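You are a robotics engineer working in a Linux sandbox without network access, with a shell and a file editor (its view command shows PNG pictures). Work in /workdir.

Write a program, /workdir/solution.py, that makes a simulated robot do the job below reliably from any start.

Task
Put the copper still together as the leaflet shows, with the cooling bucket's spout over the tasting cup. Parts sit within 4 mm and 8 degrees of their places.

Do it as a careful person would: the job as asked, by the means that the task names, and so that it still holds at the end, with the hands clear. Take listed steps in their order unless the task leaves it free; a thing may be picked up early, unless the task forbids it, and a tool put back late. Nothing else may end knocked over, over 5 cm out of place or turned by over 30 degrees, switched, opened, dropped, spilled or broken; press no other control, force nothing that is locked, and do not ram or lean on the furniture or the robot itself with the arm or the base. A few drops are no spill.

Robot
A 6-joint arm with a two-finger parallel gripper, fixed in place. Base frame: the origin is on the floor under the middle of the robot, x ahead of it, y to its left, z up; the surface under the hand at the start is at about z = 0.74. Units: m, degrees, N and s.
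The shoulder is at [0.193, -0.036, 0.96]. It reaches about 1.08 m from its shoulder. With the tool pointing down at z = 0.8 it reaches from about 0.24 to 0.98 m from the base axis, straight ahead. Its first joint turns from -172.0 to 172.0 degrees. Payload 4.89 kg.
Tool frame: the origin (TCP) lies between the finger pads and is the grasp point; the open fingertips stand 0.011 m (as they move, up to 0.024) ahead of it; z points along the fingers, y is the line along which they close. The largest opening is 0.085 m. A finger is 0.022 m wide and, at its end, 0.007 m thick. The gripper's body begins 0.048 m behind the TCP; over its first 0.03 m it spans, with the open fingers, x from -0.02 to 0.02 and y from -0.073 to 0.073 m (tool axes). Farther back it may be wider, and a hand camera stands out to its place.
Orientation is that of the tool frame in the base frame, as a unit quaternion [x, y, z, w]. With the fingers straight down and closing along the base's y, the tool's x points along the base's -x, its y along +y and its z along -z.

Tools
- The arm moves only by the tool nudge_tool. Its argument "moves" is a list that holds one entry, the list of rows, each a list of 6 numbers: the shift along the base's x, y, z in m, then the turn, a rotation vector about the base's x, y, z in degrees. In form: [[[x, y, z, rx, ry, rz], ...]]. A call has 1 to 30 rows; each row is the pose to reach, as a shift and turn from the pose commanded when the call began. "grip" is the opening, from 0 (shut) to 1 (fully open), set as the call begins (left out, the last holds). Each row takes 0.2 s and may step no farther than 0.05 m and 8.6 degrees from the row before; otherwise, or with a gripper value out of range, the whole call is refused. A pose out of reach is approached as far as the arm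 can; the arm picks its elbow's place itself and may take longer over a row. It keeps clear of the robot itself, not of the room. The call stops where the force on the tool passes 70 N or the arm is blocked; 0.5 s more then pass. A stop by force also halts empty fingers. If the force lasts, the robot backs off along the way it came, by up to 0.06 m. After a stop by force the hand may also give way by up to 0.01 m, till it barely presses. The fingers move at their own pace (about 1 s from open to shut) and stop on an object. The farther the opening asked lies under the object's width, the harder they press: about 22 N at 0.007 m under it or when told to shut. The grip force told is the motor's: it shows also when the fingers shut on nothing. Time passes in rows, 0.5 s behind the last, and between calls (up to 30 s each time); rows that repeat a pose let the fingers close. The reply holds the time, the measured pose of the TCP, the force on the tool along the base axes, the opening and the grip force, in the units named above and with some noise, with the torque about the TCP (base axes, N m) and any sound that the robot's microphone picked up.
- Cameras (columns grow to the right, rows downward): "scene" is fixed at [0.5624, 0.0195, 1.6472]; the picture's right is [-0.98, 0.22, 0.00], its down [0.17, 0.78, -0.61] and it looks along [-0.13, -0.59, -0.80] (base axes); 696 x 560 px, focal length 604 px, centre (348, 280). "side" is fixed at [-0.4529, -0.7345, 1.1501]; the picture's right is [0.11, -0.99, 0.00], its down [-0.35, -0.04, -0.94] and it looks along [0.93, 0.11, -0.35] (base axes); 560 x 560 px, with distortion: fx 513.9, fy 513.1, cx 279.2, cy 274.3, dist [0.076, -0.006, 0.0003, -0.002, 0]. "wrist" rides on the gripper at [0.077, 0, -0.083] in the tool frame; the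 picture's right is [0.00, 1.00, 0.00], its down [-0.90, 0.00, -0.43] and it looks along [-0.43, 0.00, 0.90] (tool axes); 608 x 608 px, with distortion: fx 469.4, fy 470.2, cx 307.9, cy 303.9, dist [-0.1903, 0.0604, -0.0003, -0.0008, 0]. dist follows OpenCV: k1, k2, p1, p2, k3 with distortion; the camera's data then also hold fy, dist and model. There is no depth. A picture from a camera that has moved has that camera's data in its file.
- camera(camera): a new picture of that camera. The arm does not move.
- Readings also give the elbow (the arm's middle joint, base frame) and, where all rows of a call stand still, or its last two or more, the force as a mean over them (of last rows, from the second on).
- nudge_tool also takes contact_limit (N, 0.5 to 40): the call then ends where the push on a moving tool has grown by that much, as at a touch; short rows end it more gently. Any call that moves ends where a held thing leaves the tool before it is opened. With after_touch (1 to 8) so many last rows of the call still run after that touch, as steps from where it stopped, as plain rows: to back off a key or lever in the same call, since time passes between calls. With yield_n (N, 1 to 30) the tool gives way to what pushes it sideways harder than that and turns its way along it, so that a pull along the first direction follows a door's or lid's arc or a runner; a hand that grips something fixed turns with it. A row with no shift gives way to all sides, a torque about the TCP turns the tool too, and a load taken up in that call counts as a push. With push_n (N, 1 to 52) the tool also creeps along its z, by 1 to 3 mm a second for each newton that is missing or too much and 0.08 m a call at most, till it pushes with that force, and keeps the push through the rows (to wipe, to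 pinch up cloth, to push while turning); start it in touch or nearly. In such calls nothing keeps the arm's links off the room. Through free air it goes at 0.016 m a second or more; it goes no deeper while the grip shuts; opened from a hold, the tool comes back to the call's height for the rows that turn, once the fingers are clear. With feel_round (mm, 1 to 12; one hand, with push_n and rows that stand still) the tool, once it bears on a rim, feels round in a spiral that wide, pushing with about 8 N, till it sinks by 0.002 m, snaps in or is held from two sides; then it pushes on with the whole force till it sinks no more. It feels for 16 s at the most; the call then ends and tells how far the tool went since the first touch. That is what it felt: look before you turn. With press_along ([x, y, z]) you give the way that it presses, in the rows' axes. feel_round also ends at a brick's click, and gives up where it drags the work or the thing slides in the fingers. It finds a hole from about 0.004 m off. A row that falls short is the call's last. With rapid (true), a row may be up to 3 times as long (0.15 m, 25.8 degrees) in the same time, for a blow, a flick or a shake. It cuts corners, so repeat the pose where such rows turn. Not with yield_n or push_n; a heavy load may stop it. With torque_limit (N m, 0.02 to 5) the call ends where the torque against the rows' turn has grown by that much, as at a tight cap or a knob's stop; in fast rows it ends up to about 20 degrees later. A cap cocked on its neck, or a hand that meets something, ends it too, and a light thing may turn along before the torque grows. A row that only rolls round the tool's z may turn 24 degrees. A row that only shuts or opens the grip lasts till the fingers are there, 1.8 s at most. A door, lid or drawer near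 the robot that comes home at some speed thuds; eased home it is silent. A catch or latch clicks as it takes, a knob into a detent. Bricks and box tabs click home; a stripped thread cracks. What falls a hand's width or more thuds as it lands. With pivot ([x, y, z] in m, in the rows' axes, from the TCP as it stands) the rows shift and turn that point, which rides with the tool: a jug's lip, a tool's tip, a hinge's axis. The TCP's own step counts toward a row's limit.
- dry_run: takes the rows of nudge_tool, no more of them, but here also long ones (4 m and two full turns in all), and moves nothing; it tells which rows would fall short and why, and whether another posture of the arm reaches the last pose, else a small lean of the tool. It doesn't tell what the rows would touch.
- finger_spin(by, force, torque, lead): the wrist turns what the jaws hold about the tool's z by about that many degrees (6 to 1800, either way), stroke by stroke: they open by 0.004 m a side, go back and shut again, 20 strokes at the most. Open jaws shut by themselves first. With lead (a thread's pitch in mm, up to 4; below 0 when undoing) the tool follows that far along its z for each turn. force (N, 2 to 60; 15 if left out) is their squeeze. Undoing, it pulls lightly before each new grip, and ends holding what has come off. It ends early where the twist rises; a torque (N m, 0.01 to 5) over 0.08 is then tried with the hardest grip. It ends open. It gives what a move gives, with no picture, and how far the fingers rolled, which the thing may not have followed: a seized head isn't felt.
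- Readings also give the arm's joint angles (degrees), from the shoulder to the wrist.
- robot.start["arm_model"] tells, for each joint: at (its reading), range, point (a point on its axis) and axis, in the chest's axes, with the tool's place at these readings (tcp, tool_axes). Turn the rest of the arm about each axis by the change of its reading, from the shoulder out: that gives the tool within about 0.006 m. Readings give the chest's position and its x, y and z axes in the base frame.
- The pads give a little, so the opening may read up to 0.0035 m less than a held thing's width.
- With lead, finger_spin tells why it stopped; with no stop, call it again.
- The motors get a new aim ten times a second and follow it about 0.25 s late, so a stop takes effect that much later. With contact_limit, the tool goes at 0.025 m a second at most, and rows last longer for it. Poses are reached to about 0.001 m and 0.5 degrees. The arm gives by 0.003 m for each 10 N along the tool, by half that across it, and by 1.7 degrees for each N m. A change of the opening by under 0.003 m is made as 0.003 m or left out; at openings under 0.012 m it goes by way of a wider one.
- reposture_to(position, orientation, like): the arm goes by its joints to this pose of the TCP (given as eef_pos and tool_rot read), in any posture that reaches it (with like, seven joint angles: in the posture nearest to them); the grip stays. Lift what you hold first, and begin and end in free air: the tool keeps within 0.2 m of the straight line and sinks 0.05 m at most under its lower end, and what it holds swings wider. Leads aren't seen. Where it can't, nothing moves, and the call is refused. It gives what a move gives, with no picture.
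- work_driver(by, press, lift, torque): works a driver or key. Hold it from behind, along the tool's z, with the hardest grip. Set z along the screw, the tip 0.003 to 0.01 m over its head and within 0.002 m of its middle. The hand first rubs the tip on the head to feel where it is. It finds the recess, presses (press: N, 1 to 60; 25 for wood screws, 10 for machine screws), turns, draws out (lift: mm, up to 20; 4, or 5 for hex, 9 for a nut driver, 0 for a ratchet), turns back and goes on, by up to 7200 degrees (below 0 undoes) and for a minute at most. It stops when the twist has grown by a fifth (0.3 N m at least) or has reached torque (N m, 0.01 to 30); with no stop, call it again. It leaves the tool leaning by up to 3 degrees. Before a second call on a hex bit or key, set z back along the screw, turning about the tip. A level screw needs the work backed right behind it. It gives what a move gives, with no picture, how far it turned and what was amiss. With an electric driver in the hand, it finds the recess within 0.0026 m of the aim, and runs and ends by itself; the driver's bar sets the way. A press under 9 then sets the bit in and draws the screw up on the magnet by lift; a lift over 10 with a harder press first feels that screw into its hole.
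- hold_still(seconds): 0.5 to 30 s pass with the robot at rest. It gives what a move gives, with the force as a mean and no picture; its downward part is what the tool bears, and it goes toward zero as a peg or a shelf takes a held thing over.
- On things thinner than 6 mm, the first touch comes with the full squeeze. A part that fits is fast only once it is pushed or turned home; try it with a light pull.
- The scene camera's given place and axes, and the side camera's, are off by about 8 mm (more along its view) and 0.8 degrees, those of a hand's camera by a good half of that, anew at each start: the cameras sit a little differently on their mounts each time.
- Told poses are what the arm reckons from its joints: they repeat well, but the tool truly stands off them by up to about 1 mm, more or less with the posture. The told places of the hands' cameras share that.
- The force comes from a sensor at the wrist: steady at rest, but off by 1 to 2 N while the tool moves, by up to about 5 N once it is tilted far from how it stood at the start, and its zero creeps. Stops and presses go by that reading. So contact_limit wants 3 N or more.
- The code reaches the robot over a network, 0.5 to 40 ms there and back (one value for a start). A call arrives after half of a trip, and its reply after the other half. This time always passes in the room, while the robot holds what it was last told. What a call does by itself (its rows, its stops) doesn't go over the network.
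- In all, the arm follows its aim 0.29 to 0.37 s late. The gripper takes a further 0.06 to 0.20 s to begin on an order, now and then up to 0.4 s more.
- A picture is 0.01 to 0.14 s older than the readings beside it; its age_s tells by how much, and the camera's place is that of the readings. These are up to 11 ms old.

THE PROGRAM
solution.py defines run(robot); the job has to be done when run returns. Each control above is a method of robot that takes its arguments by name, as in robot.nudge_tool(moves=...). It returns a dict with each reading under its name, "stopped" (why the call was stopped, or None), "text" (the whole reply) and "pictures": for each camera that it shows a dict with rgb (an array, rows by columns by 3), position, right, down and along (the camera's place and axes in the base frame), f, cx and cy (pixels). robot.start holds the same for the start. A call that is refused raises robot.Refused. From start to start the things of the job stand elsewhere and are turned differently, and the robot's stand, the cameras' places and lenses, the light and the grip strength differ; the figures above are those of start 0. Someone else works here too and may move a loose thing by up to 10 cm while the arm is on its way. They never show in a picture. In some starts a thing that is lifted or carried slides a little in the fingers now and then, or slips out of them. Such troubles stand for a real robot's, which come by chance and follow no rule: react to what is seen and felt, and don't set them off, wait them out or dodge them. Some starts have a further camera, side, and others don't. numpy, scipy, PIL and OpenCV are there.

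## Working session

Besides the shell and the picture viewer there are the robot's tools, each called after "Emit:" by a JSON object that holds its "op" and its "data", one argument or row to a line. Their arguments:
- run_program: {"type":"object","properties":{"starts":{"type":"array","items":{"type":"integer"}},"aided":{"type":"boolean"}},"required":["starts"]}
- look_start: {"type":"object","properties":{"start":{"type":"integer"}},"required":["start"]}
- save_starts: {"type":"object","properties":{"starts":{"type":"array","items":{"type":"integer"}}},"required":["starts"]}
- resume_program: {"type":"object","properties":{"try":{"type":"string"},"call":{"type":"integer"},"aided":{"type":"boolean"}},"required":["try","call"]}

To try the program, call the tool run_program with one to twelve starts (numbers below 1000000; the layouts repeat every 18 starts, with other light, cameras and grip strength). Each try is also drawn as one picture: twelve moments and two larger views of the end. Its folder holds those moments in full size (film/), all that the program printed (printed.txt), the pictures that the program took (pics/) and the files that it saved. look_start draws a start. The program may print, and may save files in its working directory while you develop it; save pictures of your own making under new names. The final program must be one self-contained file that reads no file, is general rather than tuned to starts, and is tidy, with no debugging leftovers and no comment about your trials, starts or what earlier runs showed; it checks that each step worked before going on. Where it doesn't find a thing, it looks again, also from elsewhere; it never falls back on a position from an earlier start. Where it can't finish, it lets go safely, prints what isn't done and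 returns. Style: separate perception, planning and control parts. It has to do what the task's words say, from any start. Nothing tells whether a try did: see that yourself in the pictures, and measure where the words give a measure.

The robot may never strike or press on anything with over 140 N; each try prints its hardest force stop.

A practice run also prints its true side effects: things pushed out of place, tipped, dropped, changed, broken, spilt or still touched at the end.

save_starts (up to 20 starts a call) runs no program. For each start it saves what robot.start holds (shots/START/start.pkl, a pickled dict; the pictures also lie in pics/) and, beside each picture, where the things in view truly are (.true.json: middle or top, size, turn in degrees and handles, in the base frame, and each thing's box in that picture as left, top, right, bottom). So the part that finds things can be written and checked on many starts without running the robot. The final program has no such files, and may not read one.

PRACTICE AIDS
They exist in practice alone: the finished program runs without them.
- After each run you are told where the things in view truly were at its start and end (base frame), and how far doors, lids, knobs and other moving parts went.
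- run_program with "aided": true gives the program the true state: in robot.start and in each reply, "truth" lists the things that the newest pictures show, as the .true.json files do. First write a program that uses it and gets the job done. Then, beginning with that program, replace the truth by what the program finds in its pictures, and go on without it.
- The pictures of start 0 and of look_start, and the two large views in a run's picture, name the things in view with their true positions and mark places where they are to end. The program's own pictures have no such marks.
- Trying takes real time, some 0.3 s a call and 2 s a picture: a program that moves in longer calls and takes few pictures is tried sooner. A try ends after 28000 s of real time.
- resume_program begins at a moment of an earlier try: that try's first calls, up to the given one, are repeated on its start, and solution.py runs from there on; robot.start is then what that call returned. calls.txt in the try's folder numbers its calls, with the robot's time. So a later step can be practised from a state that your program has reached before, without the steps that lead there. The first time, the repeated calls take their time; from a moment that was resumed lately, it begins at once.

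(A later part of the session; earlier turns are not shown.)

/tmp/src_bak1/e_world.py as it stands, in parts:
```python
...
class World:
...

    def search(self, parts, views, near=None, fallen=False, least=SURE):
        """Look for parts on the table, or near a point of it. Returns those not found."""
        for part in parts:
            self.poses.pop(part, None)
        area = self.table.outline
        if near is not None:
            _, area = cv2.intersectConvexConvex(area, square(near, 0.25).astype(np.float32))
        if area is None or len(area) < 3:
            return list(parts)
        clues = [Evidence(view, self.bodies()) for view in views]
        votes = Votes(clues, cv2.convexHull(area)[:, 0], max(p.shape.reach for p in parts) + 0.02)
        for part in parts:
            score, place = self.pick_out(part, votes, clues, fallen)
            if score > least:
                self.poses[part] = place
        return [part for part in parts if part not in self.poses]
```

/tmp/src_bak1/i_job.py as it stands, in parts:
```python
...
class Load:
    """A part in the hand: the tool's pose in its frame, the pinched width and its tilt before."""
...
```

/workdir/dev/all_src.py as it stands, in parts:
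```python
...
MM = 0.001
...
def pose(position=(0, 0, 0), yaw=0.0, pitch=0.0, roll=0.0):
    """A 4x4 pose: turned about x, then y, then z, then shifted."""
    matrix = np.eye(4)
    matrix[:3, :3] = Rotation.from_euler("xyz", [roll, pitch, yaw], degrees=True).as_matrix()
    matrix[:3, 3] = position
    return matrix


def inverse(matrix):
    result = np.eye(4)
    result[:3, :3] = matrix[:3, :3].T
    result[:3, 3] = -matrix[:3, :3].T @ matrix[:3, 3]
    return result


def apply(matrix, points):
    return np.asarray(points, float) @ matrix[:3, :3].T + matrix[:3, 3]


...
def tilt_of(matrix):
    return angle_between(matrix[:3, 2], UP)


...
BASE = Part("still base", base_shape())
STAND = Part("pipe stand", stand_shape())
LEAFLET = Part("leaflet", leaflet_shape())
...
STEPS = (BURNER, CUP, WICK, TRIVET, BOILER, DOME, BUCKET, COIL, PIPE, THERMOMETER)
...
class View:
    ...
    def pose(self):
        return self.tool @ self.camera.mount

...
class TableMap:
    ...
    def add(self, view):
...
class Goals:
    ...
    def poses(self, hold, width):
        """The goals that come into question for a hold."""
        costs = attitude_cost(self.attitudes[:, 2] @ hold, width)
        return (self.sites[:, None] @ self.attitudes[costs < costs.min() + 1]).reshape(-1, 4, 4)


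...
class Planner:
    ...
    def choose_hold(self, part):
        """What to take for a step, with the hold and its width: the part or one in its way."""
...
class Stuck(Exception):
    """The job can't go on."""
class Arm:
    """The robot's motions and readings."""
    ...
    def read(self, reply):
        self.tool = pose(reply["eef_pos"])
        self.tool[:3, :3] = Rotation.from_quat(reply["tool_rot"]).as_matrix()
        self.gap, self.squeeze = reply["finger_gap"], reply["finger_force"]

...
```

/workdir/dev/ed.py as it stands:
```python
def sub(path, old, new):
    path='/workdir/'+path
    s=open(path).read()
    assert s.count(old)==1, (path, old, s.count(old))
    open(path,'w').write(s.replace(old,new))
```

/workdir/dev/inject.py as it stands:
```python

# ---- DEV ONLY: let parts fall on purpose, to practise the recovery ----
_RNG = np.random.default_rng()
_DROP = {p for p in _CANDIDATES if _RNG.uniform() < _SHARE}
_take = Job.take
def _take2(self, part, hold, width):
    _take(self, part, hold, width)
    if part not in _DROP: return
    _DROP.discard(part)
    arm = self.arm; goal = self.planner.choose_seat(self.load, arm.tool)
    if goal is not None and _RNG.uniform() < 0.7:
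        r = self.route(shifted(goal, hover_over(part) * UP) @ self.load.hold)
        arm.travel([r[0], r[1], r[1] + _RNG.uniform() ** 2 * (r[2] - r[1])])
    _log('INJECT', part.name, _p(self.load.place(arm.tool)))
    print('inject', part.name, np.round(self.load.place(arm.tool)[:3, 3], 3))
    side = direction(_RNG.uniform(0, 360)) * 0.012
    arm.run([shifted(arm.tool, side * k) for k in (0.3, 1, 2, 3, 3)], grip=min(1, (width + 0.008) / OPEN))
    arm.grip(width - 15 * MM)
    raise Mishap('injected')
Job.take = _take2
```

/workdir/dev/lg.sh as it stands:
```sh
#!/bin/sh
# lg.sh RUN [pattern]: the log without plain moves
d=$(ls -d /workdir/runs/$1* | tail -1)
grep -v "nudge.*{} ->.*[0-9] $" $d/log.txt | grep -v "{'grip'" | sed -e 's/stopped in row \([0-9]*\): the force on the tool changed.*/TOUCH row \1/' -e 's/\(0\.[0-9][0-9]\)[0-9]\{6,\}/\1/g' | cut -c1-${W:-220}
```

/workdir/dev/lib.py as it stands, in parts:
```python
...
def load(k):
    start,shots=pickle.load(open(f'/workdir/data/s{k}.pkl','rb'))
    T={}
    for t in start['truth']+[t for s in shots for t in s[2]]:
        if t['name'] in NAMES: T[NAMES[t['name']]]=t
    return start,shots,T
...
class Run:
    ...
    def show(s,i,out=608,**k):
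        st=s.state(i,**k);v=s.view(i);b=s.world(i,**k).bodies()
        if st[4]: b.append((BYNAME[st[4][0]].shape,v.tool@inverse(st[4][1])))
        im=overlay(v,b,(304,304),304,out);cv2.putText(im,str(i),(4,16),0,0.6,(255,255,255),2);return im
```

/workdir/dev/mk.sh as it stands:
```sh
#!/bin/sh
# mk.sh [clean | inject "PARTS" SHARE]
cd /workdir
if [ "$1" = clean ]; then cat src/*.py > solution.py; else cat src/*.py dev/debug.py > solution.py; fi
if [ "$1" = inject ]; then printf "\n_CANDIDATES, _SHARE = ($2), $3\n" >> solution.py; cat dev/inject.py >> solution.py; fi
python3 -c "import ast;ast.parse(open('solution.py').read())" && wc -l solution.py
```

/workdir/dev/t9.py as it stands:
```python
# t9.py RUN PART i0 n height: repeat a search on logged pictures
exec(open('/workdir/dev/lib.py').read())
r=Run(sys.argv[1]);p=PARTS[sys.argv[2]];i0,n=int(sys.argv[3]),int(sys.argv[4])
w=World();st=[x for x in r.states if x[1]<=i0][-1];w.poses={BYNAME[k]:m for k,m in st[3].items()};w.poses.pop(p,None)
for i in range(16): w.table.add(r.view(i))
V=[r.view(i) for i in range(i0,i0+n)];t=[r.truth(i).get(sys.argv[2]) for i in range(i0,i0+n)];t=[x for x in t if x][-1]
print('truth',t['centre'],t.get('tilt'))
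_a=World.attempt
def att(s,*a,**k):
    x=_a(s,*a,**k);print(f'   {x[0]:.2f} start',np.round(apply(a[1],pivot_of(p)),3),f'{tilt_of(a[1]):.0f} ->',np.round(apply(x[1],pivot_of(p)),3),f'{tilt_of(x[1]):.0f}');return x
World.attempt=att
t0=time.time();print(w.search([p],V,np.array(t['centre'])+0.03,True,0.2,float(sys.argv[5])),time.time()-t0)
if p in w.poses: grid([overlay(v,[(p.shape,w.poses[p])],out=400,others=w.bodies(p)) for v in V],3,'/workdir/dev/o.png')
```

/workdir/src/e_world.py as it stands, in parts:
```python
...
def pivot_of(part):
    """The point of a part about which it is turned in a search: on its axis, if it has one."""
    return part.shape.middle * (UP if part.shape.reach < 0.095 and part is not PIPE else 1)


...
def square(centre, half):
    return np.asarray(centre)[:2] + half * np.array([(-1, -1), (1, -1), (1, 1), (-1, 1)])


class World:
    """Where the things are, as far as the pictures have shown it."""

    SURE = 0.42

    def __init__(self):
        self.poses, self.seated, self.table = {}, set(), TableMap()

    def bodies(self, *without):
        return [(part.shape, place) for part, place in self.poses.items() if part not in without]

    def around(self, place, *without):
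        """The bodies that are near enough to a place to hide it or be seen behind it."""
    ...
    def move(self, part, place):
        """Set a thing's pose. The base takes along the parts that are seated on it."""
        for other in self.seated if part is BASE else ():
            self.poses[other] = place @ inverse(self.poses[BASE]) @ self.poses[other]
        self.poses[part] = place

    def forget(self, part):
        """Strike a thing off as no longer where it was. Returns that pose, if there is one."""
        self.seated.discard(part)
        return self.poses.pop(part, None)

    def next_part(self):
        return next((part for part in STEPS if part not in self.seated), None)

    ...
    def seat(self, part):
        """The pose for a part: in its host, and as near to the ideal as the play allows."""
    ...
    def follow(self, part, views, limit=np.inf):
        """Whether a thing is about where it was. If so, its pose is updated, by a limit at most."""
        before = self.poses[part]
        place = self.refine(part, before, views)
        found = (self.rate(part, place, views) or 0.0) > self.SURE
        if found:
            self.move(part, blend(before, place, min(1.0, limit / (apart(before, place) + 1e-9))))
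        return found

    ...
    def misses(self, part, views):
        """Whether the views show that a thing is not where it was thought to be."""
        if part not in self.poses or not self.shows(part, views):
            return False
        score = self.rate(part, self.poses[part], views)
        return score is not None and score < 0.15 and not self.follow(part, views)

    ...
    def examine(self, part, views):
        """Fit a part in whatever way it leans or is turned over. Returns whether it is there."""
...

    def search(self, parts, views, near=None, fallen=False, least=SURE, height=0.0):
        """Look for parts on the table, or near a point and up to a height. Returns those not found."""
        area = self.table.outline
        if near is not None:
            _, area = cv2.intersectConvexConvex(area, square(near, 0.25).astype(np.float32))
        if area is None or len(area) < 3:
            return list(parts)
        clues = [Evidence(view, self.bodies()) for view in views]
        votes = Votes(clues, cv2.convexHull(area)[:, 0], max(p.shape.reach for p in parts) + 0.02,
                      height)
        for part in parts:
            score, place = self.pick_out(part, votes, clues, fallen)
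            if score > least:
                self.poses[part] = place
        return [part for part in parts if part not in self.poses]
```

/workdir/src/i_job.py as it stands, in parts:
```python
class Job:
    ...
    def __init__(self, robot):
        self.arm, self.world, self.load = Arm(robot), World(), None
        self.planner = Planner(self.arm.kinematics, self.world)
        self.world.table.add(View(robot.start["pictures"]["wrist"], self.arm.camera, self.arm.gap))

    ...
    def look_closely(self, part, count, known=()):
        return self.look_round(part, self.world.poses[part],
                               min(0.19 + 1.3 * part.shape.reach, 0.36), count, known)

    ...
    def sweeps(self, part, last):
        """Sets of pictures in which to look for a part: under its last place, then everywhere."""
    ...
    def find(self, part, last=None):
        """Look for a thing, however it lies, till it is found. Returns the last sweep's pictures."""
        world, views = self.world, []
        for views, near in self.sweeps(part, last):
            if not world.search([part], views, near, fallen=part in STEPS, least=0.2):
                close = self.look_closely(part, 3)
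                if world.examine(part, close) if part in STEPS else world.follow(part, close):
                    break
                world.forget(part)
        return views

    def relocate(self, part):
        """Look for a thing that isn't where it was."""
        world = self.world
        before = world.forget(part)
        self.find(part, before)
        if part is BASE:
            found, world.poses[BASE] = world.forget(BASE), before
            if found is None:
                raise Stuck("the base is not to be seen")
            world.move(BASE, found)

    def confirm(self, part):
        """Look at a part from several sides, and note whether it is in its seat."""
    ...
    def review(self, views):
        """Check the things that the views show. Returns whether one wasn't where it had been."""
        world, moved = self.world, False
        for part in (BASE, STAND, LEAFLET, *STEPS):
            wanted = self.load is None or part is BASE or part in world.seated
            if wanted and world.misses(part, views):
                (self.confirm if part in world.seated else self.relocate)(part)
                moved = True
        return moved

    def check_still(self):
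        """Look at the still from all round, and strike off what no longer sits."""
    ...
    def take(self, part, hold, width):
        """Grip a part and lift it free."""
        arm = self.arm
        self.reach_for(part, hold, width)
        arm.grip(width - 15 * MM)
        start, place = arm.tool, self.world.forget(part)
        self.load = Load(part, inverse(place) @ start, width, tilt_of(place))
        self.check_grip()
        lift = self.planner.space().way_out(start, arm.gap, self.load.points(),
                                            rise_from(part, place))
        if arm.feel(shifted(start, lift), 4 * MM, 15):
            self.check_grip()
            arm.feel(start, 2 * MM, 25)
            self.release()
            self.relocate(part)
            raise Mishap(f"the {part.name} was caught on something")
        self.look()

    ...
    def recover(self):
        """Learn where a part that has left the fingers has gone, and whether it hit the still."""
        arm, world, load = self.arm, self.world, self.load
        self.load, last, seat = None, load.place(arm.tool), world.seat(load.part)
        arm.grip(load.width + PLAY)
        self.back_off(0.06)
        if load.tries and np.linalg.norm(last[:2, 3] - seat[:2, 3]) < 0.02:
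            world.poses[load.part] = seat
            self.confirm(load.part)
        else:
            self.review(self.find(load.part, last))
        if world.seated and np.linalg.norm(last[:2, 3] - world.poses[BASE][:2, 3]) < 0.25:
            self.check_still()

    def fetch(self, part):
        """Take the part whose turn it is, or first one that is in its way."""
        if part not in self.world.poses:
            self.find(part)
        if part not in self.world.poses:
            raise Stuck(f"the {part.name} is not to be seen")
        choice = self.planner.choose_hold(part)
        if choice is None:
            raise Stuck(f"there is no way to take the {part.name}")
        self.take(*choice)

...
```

```bash
cd /workdir && cat dev/ed.py && cp -r src /tmp/src_bak2 && cat > /tmp/e1.py <<'EOF'
exec(open('/workdir/dev/ed.py').read())
W='/workdir/src/e_world.py'; J='/workdir/src/i_job.py'
sub(W,'''    SURE = 0.42
''','''    SURE, LIKELY, HIGHEST_PERCH = 0.42, 0.3, 0.13
''')
sub(W,'''or 0.0) > self.SURE
        if found:
            self.move(''','''or 0.0) > self.LIKELY
        if found:
            self.move(''')
sub(W,'''    def search(self, parts, views, near=None, fallen=False, least=SURE, height=0.0):
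        """Look for parts on the table, or near a point and up to a height. Returns those not found."""
        area = self.table.outline
        if near is not None:
            _, area = cv2.intersectConvexConvex(area, square(near, 0.25).astype(np.float32))
''','''    def search(self, parts, views, near=None, fallen=False, least=SURE):
        """Look for parts on the table, or near a point only. Returns those not found.

        A part that has fallen near that point is also sought on top of other things.
        """
        area, height = self.table.outline, 0.0
        if near is not None:
            _, area = cv2.intersectConvexConvex(area, square(near, 0.25).astype(np.float32))
            height = self.HIGHEST_PERCH * fallen
''')
sub(J,'''        """Look for a thing, however it lies, till it is found. Returns the last sweep's pictures."""
        world, views = self.world, []
        for views, near in self.sweeps(part, last):
            if not world.search([part], views, near, fallen=part in STEPS, least=0.2):
                close = self.look_closely(part, 3)
                if world.examine(part, close) if part in STEPS else world.follow(part, close):
                    break
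                world.forget(part)
        return views
''','''        """Look for a thing, however it lies. Returns the pictures it was found in, or none."""
        world = self.world
        for views, near in self.sweeps(part, last):
            if not world.search([part], views, near, fallen=part in STEPS, least=0.2):
                close = self.look_closely(part, 3)
                if world.examine(part, close) if part in STEPS else world.follow(part, close):
                    return views
                world.forget(part)
        return []
''')
sub(J,'''        """Look for a thing that isn't where it was."""
        world = self.world
        before = world.forget(part)
        self.find(part, before)
        if part is BASE:
            found, world.poses[BASE] = world.forget(BASE), before
            if found is None:
                raise Stuck("the base is not to be seen")
            world.move(BASE, found)
''','''        """Look for a thing that isn't where it was. What isn't a part stays, if it isn't found."""
        world = self.world
        before = world.forget(part)
        self.find(part, before)
        if part not in STEPS:
            found, world.poses[part] = world.poses.get(part, before), before
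            world.move(part, found)
''')
sub(J,'''        world, moved = self.world, False
        for part in (BASE, STAND, LEAFLET, *STEPS):
            wanted = self.load is None or part is BASE or part in world.seated
            if wanted and world.misses(part, views):
                (self.confirm if part in world.seated else self.relocate)(part)
                moved = True
        return moved
''','''        world, doubted = self.world, False
        for part in (BASE, STAND, LEAFLET, *STEPS):
            wanted = self.load is None or part is BASE or part in world.seated
            if wanted and part not in self.trusted and world.misses(part, views):
                before, doubted = world.poses[part], True
                (self.confirm if part in world.seated else self.relocate)(part)
                if part in world.poses and world.same_place(part, before):
                    self.trusted.add(part)
        return doubted
''')
sub(J,'''        """Check the things that the views show. Returns whether one wasn't where it had been."""
''','''        """Check the things that the views show. Returns whether one had to be looked for.

        One that turns up where it was is trusted till the next part is taken.
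        """
''')
sub(J,'''        self.arm, self.world, self.load = Arm(robot), World(), None
''','''        self.arm, self.world, self.load, self.trusted = Arm(robot), World(), None, set()
''')
sub(J,'''        self.load = Load(part, inverse(place) @ start, width, tilt_of(place))
''','''        self.load, self.trusted = Load(part, inverse(place) @ start, width, tilt_of(place)), set()
''')
sub(W,'''    def next_part(self):
''','''    def same_place(self, part, place):
        """Whether a thing's middle is where it would be at another pose."""
        middles = [apply(other, pivot_of(part)) for other in (place, self.poses[part])]
        return np.linalg.norm(middles[0] - middles[1]) < 5 * MM

    def next_part(self):
''')
sub(J,'''        if world.seated and np.linalg.norm(last[:2, 3] - world.poses[BASE][:2, 3]) < 0.25:
            self.check_still()
''','''        near = np.linalg.norm(last[:2, 3] - world.poses[BASE][:2, 3]) < 0.25
        if near and world.seated and load.part in world.poses:
            self.check_still()
''')
sub(J,'''        if part not in self.world.poses:
            self.find(part)
        if part not in self.world.poses:
            raise Stuck(f"the {part.name} is not to be seen")
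        choice = self.planner.choose_hold(part)
''','''        world = self.world
        if part not in world.poses:
            world.poses[part] = world.seat(part)
            self.confirm(part)
            if part not in world.poses:
                raise Stuck(f"the {part.name} is not to be seen")
            return
        choice = self.planner.choose_hold(part)
''')
EOF
python3 /tmp/e1.py && sed -i 's/,True,0.2,float(sys.argv\[5\]))/,True,0.2)/' dev/t9.py && dev/mk.sh && python3 dev/t9.py 018_start11 boiler 61 3 && grep -n "search\|pick_out" runs/018_start1[234]/log.txt | grep -v "^.*\[[0-9]\{1,2\} t" | cut -c1-200 | head -30
```

```text
def sub(path, old, new):
    path='/workdir/'+path
    s=open(path).read()
    assert s.count(old)==1, (path, old, s.count(old))
    open(path,'w').write(s.replace(old,new))Traceback (most recent call last):
  File "/tmp/e1.py", line 3, in <module>
    sub(W,'''    SURE = 0.42
    ~~~^^^^^^^^^^^^^^^^^^^^^
    ''','''    SURE, LIKELY, HIGHEST_PERCH = 0.42, 0.3, 0.13
    ^^^^^^^^^^^^^^^^^^^^^^^^^^^^^^^^^^^^^^^^^^^^^^^^^^^^^^^^
    ''')
    ^^^^
  File "<string>", line 3, in sub
FileNotFoundError: [Errno 2] No such file or directory: '/workdir//workdir/src/e_world.py'
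```

```bash
cd /workdir && sed -i "s#W='/workdir/src/e_world.py'; J='/workdir/src/i_job.py'#W='src/e_world.py'; J='src/i_job.py'#" /tmp/e1.py && python3 /tmp/e1.py && sed -i 's/,True,0.2,float(sys.argv\[5\]))/,True,0.2)/' dev/t9.py && dev/mk.sh && python3 dev/t9.py 018_start11 boiler 61 3 && for s in 12 13 14; do echo == $s; grep -B4 "pick_out" runs/018_start$s/log.txt | grep "pick_out\|cam " | grep -B1 pick_out | tail -n +15| cut -c1-140 | head -40; done
```

```text
2336 solution.py
truth [0.571, -0.123, 0.883] 15
   0.24 start [ 0.581 -0.12   0.87 ] 180 -> [ 0.579 -0.119  0.87 ] 180
   0.36 start [ 0.58  -0.119  0.852] 155 -> [ 0.58  -0.117  0.851] 153
   0.28 start [ 0.573 -0.133  0.867] 121 -> [ 0.571 -0.132  0.867] 121
   0.23 start [ 0.574 -0.132  0.855] 102 -> [ 0.576 -0.135  0.857] 101
   0.45 start [ 0.577 -0.123  0.886] 0 -> [ 0.575 -0.123  0.886] 0
   0.51 start [ 0.577 -0.122  0.881] 3 -> [ 0.575 -0.123  0.883] 5
   0.25 start [ 0.577 -0.115  0.867] 121 -> [ 0.574 -0.117  0.867] 121
   0.28 start [ 0.577 -0.115  0.857] 117 -> [ 0.577 -0.111  0.859] 109
   0.27 start [ 0.589 -0.119  0.867] 121 -> [ 0.587 -0.116  0.867] 121
   0.30 start [ 0.589 -0.119  0.857] 116 -> [ 0.587 -0.114  0.859] 117
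   0.13 start [ 0.588 -0.12   0.806] 0 -> [ 0.585 -0.121  0.806] 0
   0.20 start [ 0.587 -0.123  0.851] 40 -> [ 0.583 -0.122  0.853] 49
   0.08 start [ 0.582 -0.091  0.803] 121 -> [ 0.584 -0.088  0.803] 121
   0.13 start [ 0.578 -0.108  0.83 ] 152 -> [ 0.577 -0.111  0.833] 152
   0.05 start [ 0.504 -0.288  0.79 ] 0 -> [ 0.501 -0.294  0.79 ] 0
   0.00 start [ 0.496 -0.297  0.747] 23 -> [ 0.496 -0.303  0.75 ] 38
   0.05 start [ 0.535 -0.194  0.806] 0 -> [ 0.533 -0.188  0.806] 0
   0.09 start [ 0.552 -0.176  0.826] 21 -> [ 0.551 -0.175  0.829] 21
   0.05 start [ 0.517 -0.248  0.79 ] 180 -> [ 0.52  -0.248  0.79 ] 180
   0.00 start [ 0.516 -0.238  0.768] 162 -> [ 0.517 -0.236  0.757] 168
[] 11.366772890090942
== 12
--
[66 t182 c51]    cam 25
[66 t182 c54] pick_out spirit burner    => 0.91 (926.3,-221.2,740.0 y9.1 t0.0)
--
[156 t373 c71]    cam 52
[156 t373 c73] pick_out wick holder    => 0.71 (746.1,-450.3,751.0 y-39.8 t90.0)
--
[275 t644 c93]    cam 85
[275 t644 c96] pick_out boiler    => 0.86 (835.3,-352.3,740.0 y-4.8 t0.0)
--
[361 t852 c107]    cam 111
[361 t852 c110] pick_out cooling bucket    => 0.84 (434.7,-585.4,740.0 y142.0 t0.0)
--
[426 t1008 c118]    cam 129
[426 t1008 c121] pick_out coil    => 0.75 (392.4,-806.9,759.6 y-99.6 t83.4)
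--
[548 t1303 c145]    cam 162
[548 t1303 c147] pick_out thermometer    => 0.77 (537.5,-696.0,740.0 y-6.0 t0.0)
== 13
--
[74 t210 c47]    cam 26
[74 t210 c50] pick_out spirit burner    => 0.93 (681.9,-183.8,740.0 y-6.1 t0.0)
--
[139 t369 c59]    cam 44
[139 t369 c62] pick_out tasting cup    => 0.93 (417.4,-386.4,780.4 y-0.6 t180.0)
--
[307 t769 c90]    cam 90
[307 t769 c93] pick_out boiler    => 0.81 (919.5,-307.1,812.8 y-76.4 t121.3)
--
[322 t823 c97]    cam 96
[322 t823 c99] pick_out leaflet    => 0.52 (617.0,-617.4,740.0 y-135.9 t0.0)
--
[413 t1024 c109]    cam 123
[413 t1024 c112] pick_out cooling bucket    => 0.89 (258.5,-366.0,768.5 y-26.2 t90.0)
--
[499 t1250 c126]    cam 149
[499 t1250 c129] pick_out coil    => 0.90 (606.4,-506.6,740.0 y-32.4 t0.0)
== 14
--
[71 t199 c47]    cam 26
[71 t199 c52] pick_out spirit burner    => 0.32 (614.0,-325.3,769.2 y100.5 t66.7)
--
[90 t270 c54]    cam 32
[90 t270 c62] pick_out spirit burner    => 0.82 (622.4,-335.4,760.0 y46.6 t0.2)
--
[269 t647 c91]    cam 86
[269 t647 c94] pick_out dome    => 0.79 (906.2,-168.2,761.9 y-45.7 t78.8)
--
[363 t864 c105]    cam 113
[363 t864 c109] pick_out coil    => 0.76 (435.5,-440.3,759.6 y-33.1 t83.4)
--
[443 t1074 c124]    cam 135
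[443 t1074 c127] pick_out swan neck    => 0.89 (624.6,-451.7,748.6 y-154.8 t90.0)
```

```bash
cd /workdir && grep -n "PARTS" dev/lib.py | head -3; (python3 dev/t9.py 018_start12 wick 50 3 | (head -1; tail -12); python3 dev/t9.py 018_start12 coil 127 3 | cut -c1-100; python3 dev/t9.py 018_start13 boiler 88 3;  python3 dev/t9.py 018_start14 burner 24 3; python3 dev/t9.py 018_start14 pipe 133 3 ) 2>&1 | awk '/^truth/{print;next} /^\[/{print; print best; best="";b=0; next} {if ($1+0>b) {b=$1+0;best=$0}}'
```

```text
45:PARTS=dict(base=BASE,stand=STAND,leaflet=LEAFLET,burner=BURNER,cup=CUP,wick=WICK,trivet=TRIVET,boiler=BOILER,dome=DOME,bucket=BUCKET,coil=COIL,pipe=PIPE,thermometer=THERMOMETER)
46:SHORT={v:k for k,v in PARTS.items()}
47:BYNAME={p.name:p for p in PARTS.values()}
truth [0.737, -0.462, 0.751] 90
truth [0.444, -0.818, 0.766] 84
[] 6.144119024276733
   0.75 start [ 0.446 -0.818  0.766] 83 -> [ 0.443 -0.819  0.766] 83
truth [0.947, -0.275, 0.787] 121
[] 9.135800123214722
   0.82 start [ 0.941 -0.276  0.787] 126 -> [ 0.947 -0.274  0.787] 120
truth [0.622, -0.335, 0.774] 0
[] 4.3842620849609375
   0.87 start [ 0.622 -0.335  0.777] 177 -> [ 0.622 -0.335  0.775] 179
truth [0.577, -0.518, 0.748] 90
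[] 3.489069700241089
   0.89 start [ 0.577 -0.518  0.747] 90 -> [ 0.577 -0.518  0.747] 90
```

```bash
cd /workdir && python3 dev/t9.py 018_start12 wick 50 3 | sort -rn | head -3; dev/mk.sh
```

```text
   0.71 start [ 0.738 -0.459  0.751] 90 -> [ 0.737 -0.461  0.751] 90
   0.41 start [ 0.736 -0.461  0.752] 62 -> [ 0.738 -0.46   0.752] 62
   0.37 start [ 0.739 -0.459  0.752] 135 -> [ 0.736 -0.462  0.752] 135
2336 solution.py
```

Emit:
{"op": "run_program", "data": {
  "starts": [15,16,17,18,19,20,21,22],
  "aided": true
}}

```text
start 15: the program ran to its end; ended at 587 s after 309 calls; force stops 0; side effects: none; picture: runs/019_start15/film.png
truly, at the start (base frame, m): still base middle [0.521, -0.473, 0.79], turned 137.0 degrees; spirit burner middle [0.634, -0.045, 0.754], turned -57.0 degrees; wick holder middle [0.567, -0.689, 0.754], turned -22.0 degrees; tasting cup middle [0.271, -0.766, 0.76], turned 134.0 degrees; iron trivet middle [0.613, -0.247, 0.775], turned 6.0 degrees; copper boiler middle [0.72, -0.399, 0.79], turned 138.0 degrees; copper dome middle [0.857, -0.31, 0.778], turned 108.0 degrees; cooling bucket middle [0.357, -0.579, 0.782], turned -12.0 degrees; copper coil middle [0.181, -0.534, 0.792], turned -89.0 degrees; swan neck pipe middle [0.463, -0.768, 0.792], turned -139.0 degrees; thermometer middle [0.354, -0.739, 0.755], turned 138.0 degrees
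truly, at the end (base frame, m): still base middle [0.521, -0.473, 0.79], turned 137.0 degrees; spirit burner middle [0.561, -0.527, 0.774], turned -67.0 degrees; wick holder middle [0.561, -0.526, 0.792], turned -23.0 degrees; tasting cup middle [0.495, -0.384, 0.78], turned 83.0 degrees; iron trivet middle [0.56, -0.522, 0.795], turned 17.0 degrees; copper boiler middle [0.561, -0.525, 0.872], turned 134.0 degrees; copper dome middle [0.561, -0.525, 0.946], turned 108.0 degrees; cooling bucket middle [0.357, -0.579, 0.782], turned -12.0 degrees; copper coil middle [0.181, -0.534, 0.792], turned -89.0 degrees; swan neck pipe middle [0.463, -0.768, 0.792], turned -139.0 degrees; thermometer middle [0.354, -0.739, 0.755], turned 138.0 degrees
truly, parts that move: sixth cream game bead slides from 0 (shut) to 228 (open) mm: 0 at the start, 0 to 0 on the way, 0 at the end; sixth red game bead slides from 0 (shut) to 228 (open) mm: 0 at the start, 0 to 0 on the way, 0 at the end; fifth cream game bead slides from 0 (shut) to 228 (open) mm: 0 at the start, 0 to 0 on the way, 0 at the end
Step 7: something has been moved.
Step 7: something has been moved.
Step 7: something has been moved.
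Step 7: something has been moved.
Step 7: something has been moved.
Step 7: something has been moved.
Step 7: something has been moved.
Step 7: something has been moved.
Step 7: something has been moved.
Step 7: something has been moved.
Step 7: something has been moved.
Step 7: something has been moved.
Step 7: something has been moved.
Step 7: something has been moved.
Step 7: something has been moved.
Step 7: something has been moved.
Step 7: something has been moved.
Step 7: something has been moved.
Step 7: something has been moved.
Step 7: something has been moved.
Step 7: something has been moved.
Step 7: something has been moved.
Step 7: something has been moved.
Step 7: something has been moved.
Step 7: something has been moved.
Step 7: something has been moved.
Step 7: something has been moved.
Step 7: something has been moved.
Step 7: something has been moved.
Step 7: something has been moved.
Stopped: the cooling bucket didn't go into its seat.
Not in place: cooling bucket, coil, swan neck, thermometer.

start 16: the program ran to its end; ended at 774 s after 351 calls; force stops 0; side effects: none; picture: runs/019_start16/film.png
truly, at the start (base frame, m): still base middle [0.549, -0.386, 0.79], turned -36.0 degrees; spirit burner middle [0.904, -0.076, 0.754], turned -179.0 degrees; wick holder middle [0.365, -0.851, 0.754], turned 25.0 degrees; tasting cup middle [0.245, -0.811, 0.76], turned 120.0 degrees; iron trivet middle [0.725, -0.161, 0.775], turned 143.0 degrees; copper boiler middle [0.909, -0.297, 0.79], turned -70.0 degrees; copper dome middle [0.999, -0.153, 0.778], turned -158.0 degrees; cooling bucket middle [0.449, -0.611, 0.782], turned 154.0 degrees; copper coil middle [0.338, -0.461, 0.792], turned 70.0 degrees; swan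 neck pipe middle [0.505, -0.684, 0.792], turned -137.0 degrees; thermometer middle [0.614, -0.581, 0.755], turned -79.0 degrees; pipe stand middle [0.472, -0.715, 0.769], turned -137.0 degrees
truly, at the end (base frame, m): still base middle [0.549, -0.386, 0.79], turned -36.0 degrees; spirit burner middle [0.504, -0.339, 0.774], turned 176.0 degrees; wick holder middle [0.504, -0.339, 0.792], turned 35.0 degrees; tasting cup middle [0.586, -0.472, 0.78], turned 86.0 degrees; iron trivet middle [0.499, -0.338, 0.795], turned 84.0 degrees; copper boiler middle [0.504, -0.338, 0.872], turned -82.0 degrees; copper dome middle [0.503, -0.338, 0.946], turned -179.0 degrees; cooling bucket middle [0.612, -0.437, 0.875], turned -36.0 degrees; copper coil middle [0.62, -0.423, 0.896], turned 52.0 degrees; swan neck pipe middle [0.561, -0.381, 0.975], turned -36.0 degrees; thermometer middle [0.504, -0.339, 1.009], turned -29.0 degrees
The still is assembled.

start 17: the program ran to its end; ended at 756 s after 346 calls; force stops 0; side effects: none; picture: runs/019_start17/film.png
truly, at the start (base frame, m): still base middle [0.31, -0.399, 0.79], turned 138.0 degrees; spirit burner middle [0.403, -0.672, 0.754], turned -121.0 degrees; wick holder middle [0.383, -0.762, 0.754], turned -6.0 degrees; tasting cup middle [0.009, -0.67, 0.76], turned 149.0 degrees; iron trivet middle [0.538, -0.385, 0.775], turned 130.0 degrees; copper boiler middle [0.631, -0.548, 0.79], turned -31.0 degrees; copper dome middle [0.782, -0.518, 0.778], turned 87.0 degrees; cooling bucket middle [0.145, -0.637, 0.782], turned -108.0 degrees; copper coil middle [0.272, -0.583, 0.792], turned 77.0 degrees; swan neck pipe middle [0.289, -0.804, 0.792], turned -129.0 degrees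; thermometer middle [0.063, -0.868, 0.755], turned -85.0 degrees
truly, at the end (base frame, m): still base middle [0.31, -0.399, 0.79], turned 138.0 degrees; spirit burner middle [0.351, -0.452, 0.774], turned -126.0 degrees; wick holder middle [0.35, -0.452, 0.792], turned -17.0 degrees; tasting cup middle [0.281, -0.311, 0.78], turned 153.0 degrees; iron trivet middle [0.348, -0.454, 0.795], turned 139.0 degrees; copper boiler middle [0.351, -0.452, 0.872], turned -26.0 degrees; copper dome middle [0.351, -0.451, 0.946], turned 83.0 degrees; cooling bucket middle [0.252, -0.343, 0.875], turned 139.0 degrees; copper coil middle [0.242, -0.355, 0.896], turned 46.0 degrees; swan neck pipe middle [0.297, -0.404, 0.975], turned 139.0 degrees; thermometer middle [0.351, -0.452, 1.009], turned -45.0 degrees
truly, parts that move: sixth cream game bead slides from 0 (shut) to 228 (open) mm: 0 at the start, 0 to 0 on the way, 0 at the end; fifth cream game bead slides from 0 (shut) to 228 (open) mm: 0 at the start, 0 to 0 on the way, 0 at the end; fifth red game bead slides from 0 (shut) to 228 (open) mm: 0 at the start, 0 to 0 on the way, 0 at the end
The still is assembled.

start 18: the program ran to its end; ended at 1309 s after 559 calls; force stops 0; side effects: none; picture: runs/019_start18/film.png
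truly, at the start (base frame, m): still base middle [0.382, -0.534, 0.79], turned -53.0 degrees; spirit burner middle [0.745, -0.315, 0.754], turned 110.0 degrees; wick holder middle [0.244, -0.783, 0.754], turned 125.0 degrees; tasting cup middle [0.022, -0.649, 0.76], turned 105.0 degrees; iron trivet middle [0.456, -0.266, 0.775], turned -110.0 degrees; copper boiler middle [0.695, -0.591, 0.79], turned -160.0 degrees; copper dome middle [0.788, -0.479, 0.778], turned 105.0 degrees; cooling bucket middle [0.288, -0.685, 0.782], turned -81.0 degrees; copper coil middle [0.145, -0.83, 0.792], turned -53.0 degrees; swan neck pipe middle [0.324, -0.785, 0.792], turned -133.0 degrees; thermometer middle [0.41, -0.763, 0.755], turned 153.0 degrees
truly, at the end (base frame, m): still base middle [0.382, -0.534, 0.79], turned -53.0 degrees; spirit burner middle [0.352, -0.476, 0.774], turned 109.0 degrees; wick holder middle [0.352, -0.476, 0.792], turned 121.0 degrees; tasting cup middle [0.393, -0.627, 0.78], turned 52.0 degrees; iron trivet middle [0.353, -0.479, 0.795], turned -172.0 degrees; copper boiler middle [0.352, -0.476, 0.872], turned -167.0 degrees; copper dome middle [0.351, -0.476, 0.946], turned 101.0 degrees; cooling bucket middle [0.427, -0.6, 0.875], turned -52.0 degrees; copper coil middle [0.44, -0.591, 0.896], turned -52.0 degrees; swan neck pipe middle [0.395, -0.533, 0.975], turned -52.0 degrees; thermometer middle [0.352, -0.476, 1.009], turned 156.0 degrees
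truly, parts that move: third cream game bead slides from 0 (shut) to 228 (open) mm: 0 at the start, 0 to 0 on the way, 0 at the end; second cream game bead slides from 0 (shut) to 228 (open) mm: 0 at the start, 0 to 0 on the way, 0 at the end
Step 7: stopped in row 6: the held thing left the tool; the commanded pose is now the measured one.
Step 8: stopped in row 6: the held thing left the tool; the commanded pose is now the measured one.
Step 8: the coil is not in the fingers.
Step 8: stopped in row 9: the held thing left the tool; the commanded pose is now the measured one.
Step 8: the coil caught on the rim of its seat.
Step 8: the coil caught on the rim of its seat.
Step 8: the coil caught on the rim of its seat.
The still is assembled.

start 19: the program ran to its end; ended at 731 s after 340 calls; force stops 0; side effects: none; picture: runs/019_start19/film.png
truly, at the start (base frame, m): still base middle [0.646, -0.509, 0.79], turned -135.0 degrees; spirit burner middle [0.971, -0.315, 0.754], turned 34.0 degrees; wick holder middle [0.232, -0.775, 0.754], turned -23.0 degrees; tasting cup middle [0.426, -0.746, 0.76], turned 37.0 degrees; iron trivet middle [0.717, -0.264, 0.775], turned 107.0 degrees; copper boiler middle [0.878, -0.41, 0.79], turned -112.0 degrees; copper dome middle [0.806, -0.143, 0.778], turned 177.0 degrees; cooling bucket middle [0.34, -0.582, 0.782], turned 163.0 degrees; copper coil middle [0.339, -0.971, 0.792], turned 144.0 degrees; swan neck pipe middle [0.519, -0.763, 0.792], turned -135.0 degrees; thermometer middle [0.328, -0.71, 0.755], turned -154.0 degrees
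truly, at the end (base frame, m): still base middle [0.646, -0.509, 0.79], turned -135.0 degrees; spirit burner middle [0.701, -0.473, 0.774], turned 17.0 degrees; wick holder middle [0.702, -0.473, 0.792], turned -18.0 degrees; tasting cup middle [0.556, -0.532, 0.78], turned 63.0 degrees; iron trivet middle [0.698, -0.473, 0.795], turned 105.0 degrees; copper boiler middle [0.702, -0.474, 0.872], turned -118.0 degrees; copper dome middle [0.701, -0.474, 0.946], turned 178.0 degrees; cooling bucket middle [0.587, -0.564, 0.875], turned -135.0 degrees; copper coil middle [0.598, -0.575, 0.896], turned 135.0 degrees; swan neck pipe middle [0.65, -0.523, 0.975], turned -135.0 degrees; thermometer middle [0.701, -0.472, 1.009], turned -165.0 degrees
truly, parts that move: sixth red game bead slides from 0 (shut) to 228 (open) mm: 0 at the start, 0 to 0 on the way, 0 at the end; fifth red game bead slides from 0 (shut) to 228 (open) mm: 0 at the start, 0 to 0 on the way, 0 at the end; fifth cream game bead slides from 0 (shut) to 228 (open) mm: 0 at the start, 0 to 0 on the way, 0 at the end; fourth red game bead slides from 0 (shut) to 228 (open) mm: 0 at the start, 0 to 0 on the way, 0 at the end
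The still is assembled.

start 20: the program ran to its end; ended at 1343 s after 633 calls; force stops 0; side effects: st dome on the floor; picture: runs/019_start20/film.png
truly, at the start (base frame, m): still base middle [0.708, -0.306, 0.79], turned -129.0 degrees; spirit burner middle [1.023, -0.256, 0.754], turned 42.0 degrees; wick holder middle [0.352, -0.714, 0.754], turned 131.0 degrees; tasting cup middle [0.509, -0.389, 0.76], turned 141.0 degrees; iron trivet middle [0.532, -0.1, 0.775], turned 100.0 degrees; copper boiler middle [0.795, 0.002, 0.79], turned 169.0 degrees; copper dome middle [0.937, -0.064, 0.778], turned -115.0 degrees; cooling bucket middle [0.47, -0.307, 0.782], turned 129.0 degrees; copper coil middle [0.359, -0.575, 0.792], turned -85.0 degrees; swan neck pipe middle [0.523, -0.611, 0.792], turned -137.0 degrees; thermometer middle [0.429, -0.481, 0.755], turned 113.0 degrees
truly, at the end (base frame, m): still base middle [0.708, -0.306, 0.79], turned -129.0 degrees; spirit burner middle [0.759, -0.264, 0.774], turned 8.0 degrees; wick holder middle [0.76, -0.264, 0.792], turned 129.0 degrees; tasting cup middle [0.623, -0.34, 0.78], turned 175.0 degrees; iron trivet middle [0.756, -0.264, 0.795], turned 111.0 degrees; copper boiler middle [0.759, -0.264, 0.872], turned 174.0 degrees; copper dome middle [1.764, 0.451, 0.029], turned 78.0 degrees; cooling bucket middle [0.47, -0.307, 0.782], turned 129.0 degrees; copper coil middle [0.359, -0.575, 0.792], turned -85.0 degrees; swan neck pipe middle [0.523, -0.611, 0.792], turned -137.0 degrees; thermometer middle [0.429, -0.481, 0.755], turned 113.0 degrees
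truly, parts that move: sixth red game bead slides from 0 (shut) to 228 (open) mm: 0 at the start, 0 to 0 on the way, 0 at the end; fifth cream game bead slides from 0 (shut) to 228 (open) mm: 0 at the start, 0 to 0 on the way, 0 at the end; fifth red game bead slides from 0 (shut) to 228 (open) mm: 0 at the start, 0 to 0 on the way, 0 at the end; fourth red game bead slides from 0 (shut) to 228 (open) mm: 0 at the start, 0 to 0 on the way, 0 at the end
Step 1: the spirit burner caught on the rim of its seat.
Step 1: the spirit burner caught on the rim of its seat.
Step 1: the spirit burner caught on the rim of its seat.
Step 1: the spirit burner caught on the rim of its seat.
Step 1: the spirit burner caught on the rim of its seat.
Step 1: the spirit burner caught on the rim of its seat.
Step 1: the spirit burner caught on the rim of its seat.
Step 1: the spirit burner caught on the rim of its seat.
Step 1: the spirit burner caught on the rim of its seat.
Step 1: the spirit burner caught on the rim of its seat.
Step 1: the spirit burner caught on the rim of its seat.
Step 1: the spirit burner caught on the rim of its seat.
Step 1: the spirit burner caught on the rim of its seat.
Step 1: the spirit burner caught on the rim of its seat.
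Step 1: the spirit burner caught on the rim of its seat.
Step 2: the tasting cup wasn't there.
Step 6: stopped in row 8: the held thing left the tool; the commanded pose is now the measured one.
Stopped: the dome is not to be seen.
Not in place: dome, cooling bucket, coil, swan neck, thermometer.

start 21: the program ran to its end; ended at 757 s after 349 calls; force stops 0; side effects: none; picture: runs/019_start21/film.png
truly, at the start (base frame, m): still base middle [0.609, -0.377, 0.79], turned -64.0 degrees; spirit burner middle [0.8, -0.013, 0.754], turned 80.0 degrees; wick holder middle [0.467, -0.455, 0.754], turned 153.0 degrees; tasting cup middle [0.235, -0.683, 0.76], turned 27.0 degrees; iron trivet middle [0.713, -0.165, 0.775], turned 31.0 degrees; copper boiler middle [0.869, -0.486, 0.79], turned 114.0 degrees; copper dome middle [0.992, -0.372, 0.778], turned -71.0 degrees; cooling bucket middle [0.341, -0.253, 0.782], turned -111.0 degrees; copper coil middle [0.431, -0.53, 0.792], turned 34.0 degrees; swan neck pipe middle [0.515, -0.609, 0.792], turned -134.0 degrees; thermometer middle [0.403, -0.609, 0.755], turned -31.0 degrees
truly, at the end (base frame, m): still base middle [0.609, -0.377, 0.79], turned -64.0 degrees; spirit burner middle [0.592, -0.313, 0.774], turned 81.0 degrees; wick holder middle [0.592, -0.314, 0.792], turned 141.0 degrees; tasting cup middle [0.602, -0.469, 0.78], turned 135.0 degrees; iron trivet middle [0.588, -0.311, 0.795], turned 56.0 degrees; copper boiler middle [0.592, -0.313, 0.872], turned 116.0 degrees; copper dome middle [0.591, -0.313, 0.946], turned -83.0 degrees; cooling bucket middle [0.641, -0.451, 0.875], turned -63.0 degrees; copper coil middle [0.655, -0.443, 0.896], turned 26.0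 degrees; swan neck pipe middle [0.623, -0.378, 0.975], turned -64.0 degrees; thermometer middle [0.591, -0.313, 1.009], turned -28.0 degrees
truly, parts that move: third cream game bead slides from 0 (shut) to 228 (open) mm: 0 at the start, 0 to 0 on the way, 0 at the end
The still is assembled.

start 22: the program ran to its end; ended at 949 s after 439 calls; force stops 0; side effects: none; picture: runs/019_start22/film.png
truly, at the start (base frame, m): still base middle [0.607, -0.113, 0.79], turned 8.0 degrees; spirit burner middle [0.546, 0.053, 0.754], turned -55.0 degrees; wick holder middle [0.624, -0.598, 0.754], turned -65.0 degrees; tasting cup middle [0.644, -0.541, 0.76], turned 117.0 degrees; iron trivet middle [0.835, -0.125, 0.775], turned -81.0 degrees; copper boiler middle [0.894, 0.034, 0.79], turned -123.0 degrees; copper dome middle [0.9, 0.209, 0.778], turned 50.0 degrees; cooling bucket middle [0.684, -0.407, 0.782], turned 165.0 degrees; copper coil middle [0.525, -0.318, 0.792], turned -12.0 degrees; swan neck pipe middle [0.784, -0.415, 0.792], turned -89.0 degrees; thermometer middle [0.694, -0.32, 0.755], turned 70.0 degrees
truly, at the end (base frame, m): still base middle [0.607, -0.113, 0.79], turned 8.0 degrees; spirit burner middle [0.541, -0.11, 0.774], turned -54.0 degrees; wick holder middle [0.541, -0.11, 0.792], turned -57.0 degrees; tasting cup middle [0.693, -0.148, 0.78], turned 110.0 degrees; iron trivet middle [0.545, -0.112, 0.795], turned -112.0 degrees; copper boiler middle [0.541, -0.11, 0.872], turned -130.0 degrees; copper dome middle [0.542, -0.11, 0.946], turned 52.0 degrees; cooling bucket middle [0.698, -0.098, 0.875], turned 57.0 degrees; copper coil middle [0.685, -0.09, 0.896], turned 9.0 degrees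; swan neck pipe middle [0.612, -0.1, 0.975], turned 8.0 degrees; thermometer middle [0.542, -0.11, 1.009], turned 105.0 degrees
truly, parts that move: fifth red game bead slides from 0 (shut) to 228 (open) mm: 0 at the start, 0 to 0 on the way, 0 at the end; fourth red game bead slides from 0 (shut) to 228 (open) mm: 0 at the start, 0 to 0 on the way, 0 at the end; third red game bead slides from 0 (shut) to 228 (open) mm: 0 at the start, 0 to 0 on the way, 0 at the end
Step 1: the spirit burner wasn't there.
Step 7: something has been moved.
Step 7: something has been moved.
Step 7: something has been moved.
Step 7: something has been moved.
Step 7: something has been moved.
Step 7: something has been moved.
Step 7: something has been moved.
Step 7: something has been moved.
Step 7: something has been moved.
Step 7: something has been moved.
Step 7: something has been moved.
Step 7: something has been moved.
Step 7: something has been moved.
Step 7: something has been moved.
Step 7: something has been moved.
Step 7: something has been moved.
Step 7: something has been moved.
Step 7: something has been moved.
Step 7: something has been moved.
Step 7: something has been moved.
Step 7: something has been moved.
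Step 7: something has been moved.
Step 7: something has been moved.
Step 7: something has been moved.
The still is assembled.
```

```bash
cd /workdir; dev/lg.sh 019_start15 | grep -n "choose_hold cooling" | head -2; dev/lg.sh 019_start15 | awk '/choose_hold cooling/{c++} c>=1' | head -40
```

```text
280:[220 t475 c60] choose_hold cooling bucket => cooling bucket w57 tool (359.4,-562.5,810.1 y78.2 t180.0) part (359.4,-562.5,740.0 y-11.8 t0.0)
289:[222 t482 c60] choose_hold cooling bucket => cooling bucket w57 tool (360.3,-563.3,810.1 y73.1 t180.0) part (360.3,-563.3,740.0 y-16.9 t0.0)
[220 t475 c60] choose_hold cooling bucket => cooling bucket w57 tool (359.4,-562.5,810.1 y78.2 t180.0) part (359.4,-562.5,740.0 y-11.8 t0.0)
[220 t475 c60] take cooling bucket  
[220 t475 c60] reach_for cooling bucket  
[222 t482 c60]    cam 74
[222 t482 c60] follow cooling bucket  => True 0.81 cooling  (360.3,-563.3,740.0 y-16.9 t0.0) err[0.0, 0.2, 0.5] truth(y-12.0 t0 z[0.74, 0.825])
[222 t482 c60] reach_for raised Mishap('something has been moved') 
[222 t482 c60] take raised Mishap('something has been moved') 
[222 t482 c60] fetch raised Mishap('something has been moved') 
[222 t482 c60] fetch cooling bucket
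[222 t482 c60] choose_hold cooling bucket => cooling bucket w57 tool (360.3,-563.3,810.1 y73.1 t180.0) part (360.3,-563.3,740.0 y-16.9 t0.0)
[222 t482 c60] take cooling bucket  
[222 t482 c60] reach_for cooling bucket  
[224 t484 c60]    cam 75
[224 t484 c60] follow cooling bucket  => True 0.82 cooling  (360.3,-563.7,740.0 y-21.3 t0.0) err[0.1, 0.2, 0.5] truth(y-12.0 t0 z[0.74, 0.825])
[224 t484 c60] reach_for raised Mishap('something has been moved') 
[224 t484 c60] take raised Mishap('something has been moved') 
[224 t484 c60] fetch raised Mishap('something has been moved') 
[224 t484 c60] fetch cooling bucket
[224 t484 c60] choose_hold cooling bucket => cooling bucket w57 tool (360.3,-563.7,810.1 y68.7 t180.0) part (360.3,-563.7,740.0 y-21.3 t0.0)
[224 t484 c60] take cooling bucket  
[224 t484 c60] reach_for cooling bucket  
[226 t486 c60]    cam 76
[226 t486 c60] follow cooling bucket  => True 0.84 cooling  (360.2,-563.7,740.0 y-20.7 t0.0) err[-0.1, 0.1, 0.5] truth(y-12.0 t0 z[0.74, 0.825])
[229 t490 c60]    cam 77
[229 t490 c61] follow cooling bucket  => True 0.75 cooling  (360.1,-563.5,740.0 y-32.3 t0.0) err[0.2, 1.8, 0.5] truth(y-12.0 t0 z[0.74, 0.825])
[229 t490 c61] reach_for raised Mishap('something has been moved') 
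[229 t490 c61] take raised Mishap('something has been moved') 
[229 t490 c61] fetch raised Mishap('something has been moved') 
[229 t490 c61] fetch cooling bucket
[229 t490 c61] choose_hold cooling bucket => cooling bucket w57 tool (360.1,-563.5,810.1 y57.7 t180.0) part (360.1,-563.5,740.0 y-32.3 t0.0)
[229 t490 c61] take cooling bucket  
[229 t490 c61] reach_for cooling bucket  
[232 t494 c61]    cam 78
[232 t494 c61] follow cooling bucket  => True 0.85 cooling  (360.0,-563.5,740.0 y-21.5 t0.0) err[-0.2, 0.3, 0.5] truth(y-12.0 t0 z[0.74, 0.825])
[232 t494 c61] reach_for raised Mishap('something has been moved') 
[232 t494 c61] take raised Mishap('something has been moved') 
[232 t494 c61] fetch raised Mishap('something has been moved') 
[232 t494 c61] fetch cooling bucket
[232 t494 c61] choose_hold cooling bucket => cooling bucket w57 tool (360.0,-563.5,810.1 y68.5 t180.0) part (360.0,-563.5,740.0 y-21.5 t0.0)
[232 t494 c61] take cooling bucket  
```

```bash
cd /workdir && dev/lg.sh 019_start15 | grep -A14 "take_stock.*=>" ; dev/lg.sh 019_start22 | grep -A14 "take_stock.*=>"
```

```text
[44 t127 c36] take_stock  => (71.4,4.6,-72.5 y89.9 t25.8)
  still ba (521.4,-472.7,740.0 y136.7 t0.0) err[0.2, 0.0, -0.0] truth(y137.0 t0 z[0.74, 0.84])
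  leaflet (527.1,-790.2,740.0 y-134.9 t0.0) err[-0.3, -0.5, -0.2] truth(y-135.0 t0 z[0.74, 1.005])
  pipe sta (517.2,-720.2,740.0 y-139.1 t0.0) err[0.3, 0.8, 0.5] truth(y-139.0 t0 z[0.74, 0.799])
  boiler (719.6,-398.6,740.0 y-9.4 t0.0) err[-0.4, 0.4, 0.1] truth(y138.0 t0 z[0.74, 0.84])
  cooling  (359.4,-562.5,740.0 y-11.8 t0.0) err[-0.9, 0.9, 0.5] truth(y-12.0 t0 z[0.74, 0.825])
  swan nec (517.5,-720.5,752.0 y-139.3 t0.0) err[0.8, 0.9, 0.0] truth(y-139.0 t0 z[0.752, 0.833])
  trivet (613.4,-250.2,740.0 y6.5 t0.0) err[0.2, 0.5, -0.0] truth(y6.0 t0 z[0.74, 0.81])
  coil (180.9,-533.3,740.0 y90.7 t0.0) err[-0.1, 0.7, 0.6] truth(y-89.0 t0 z[0.74, 0.845])
  dome (857.0,-309.4,740.0 y1.4 t0.0) err[-0.0, 0.6, 0.0] truth(y108.0 t0 z[0.74, 0.816])
  spirit b (634.3,-44.6,740.0 y10.9 t0.0) err[0.3, 0.4, 0.0] truth(y-57.0 t0 z[0.74, 0.768])
  tasting  (270.7,-765.4,740.0 y8.8 t0.0) err[-0.3, 0.6, 0.2] truth(y134.0 t0 z[0.74, 0.78])
  thermome (353.9,-739.3,740.0 y-2.2 t0.0) err[-0.1, -0.3, 0.1] truth(y138.0 t0 z[0.74, 0.77])
  wick hol (566.7,-688.8,740.0 y2.5 t0.0) err[-0.3, 0.2, 0.5] truth(y-22.0 t0 z[0.74, 0.769])
[44 t127 c36] fetch spirit burner
[48 t132 c35] take_stock  => (77.4,2.1,-77.8 y89.8 t25.5)
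  still ba (607.6,-112.7,740.0 y8.3 t0.0) err[0.5, 0.5, -0.0] truth(y8.0 t0 z[0.74, 0.84])
  leaflet (845.7,-421.1,740.0 y-87.8 t0.0) err[-0.0, 0.5, -0.2] truth(y-88.0 t0 z[0.74, 1.005])
  pipe sta (782.5,-342.6,740.0 y-89.4 t0.0) err[-0.3, 0.8, 0.5] truth(y-89.0 t0 z[0.74, 0.799])
  boiler (893.3,34.5,740.0 y-0.5 t0.0) err[-0.7, 0.5, 0.1] truth(y-123.0 t0 z[0.74, 0.84])
  cooling  (679.5,-421.3,740.0 y164.6 t0.0) err[-0.4, 1.1, 0.5] truth(y165.0 t0 z[0.74, 0.825])
  swan nec (782.4,-342.6,752.0 y-89.5 t0.0) err[-0.3, 1.4, 0.0] truth(y-89.0 t0 z[0.752, 0.833])
  trivet (830.3,-124.6,740.0 y38.8 t0.0) err[-1.0, 1.1, -0.0] truth(y-81.0 t0 z[0.74, 0.81])
  coil (523.9,-317.3,740.0 y78.2 t0.0) err[-1.1, 0.7, 0.6] truth(y-12.0 t0 z[0.74, 0.845])
  dome (899.7,209.6,740.0 y-8.0 t0.0) err[-0.3, 0.6, 0.0] truth(y50.0 t0 z[0.74, 0.816])
  spirit b (545.7,53.6,740.0 y-8.7 t0.0) err[-0.3, 0.6, 0.0] truth(y-55.0 t0 z[0.74, 0.768])
  tasting  (642.9,-539.6,740.0 y-13.8 t0.0) err[-1.1, 1.4, 0.2] truth(y117.0 t0 z[0.74, 0.78])
  thermome (693.7,-319.2,740.0 y3.1 t0.0) err[-0.3, 0.8, 0.1] truth(y70.0 t0 z[0.74, 0.77])
  wick hol (623.7,-596.9,740.0 y-14.2 t0.0) err[-0.3, 1.1, 0.5] truth(y-65.0 t0 z[0.74, 0.769])
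[48 t132 c35] fetch spirit burner
```

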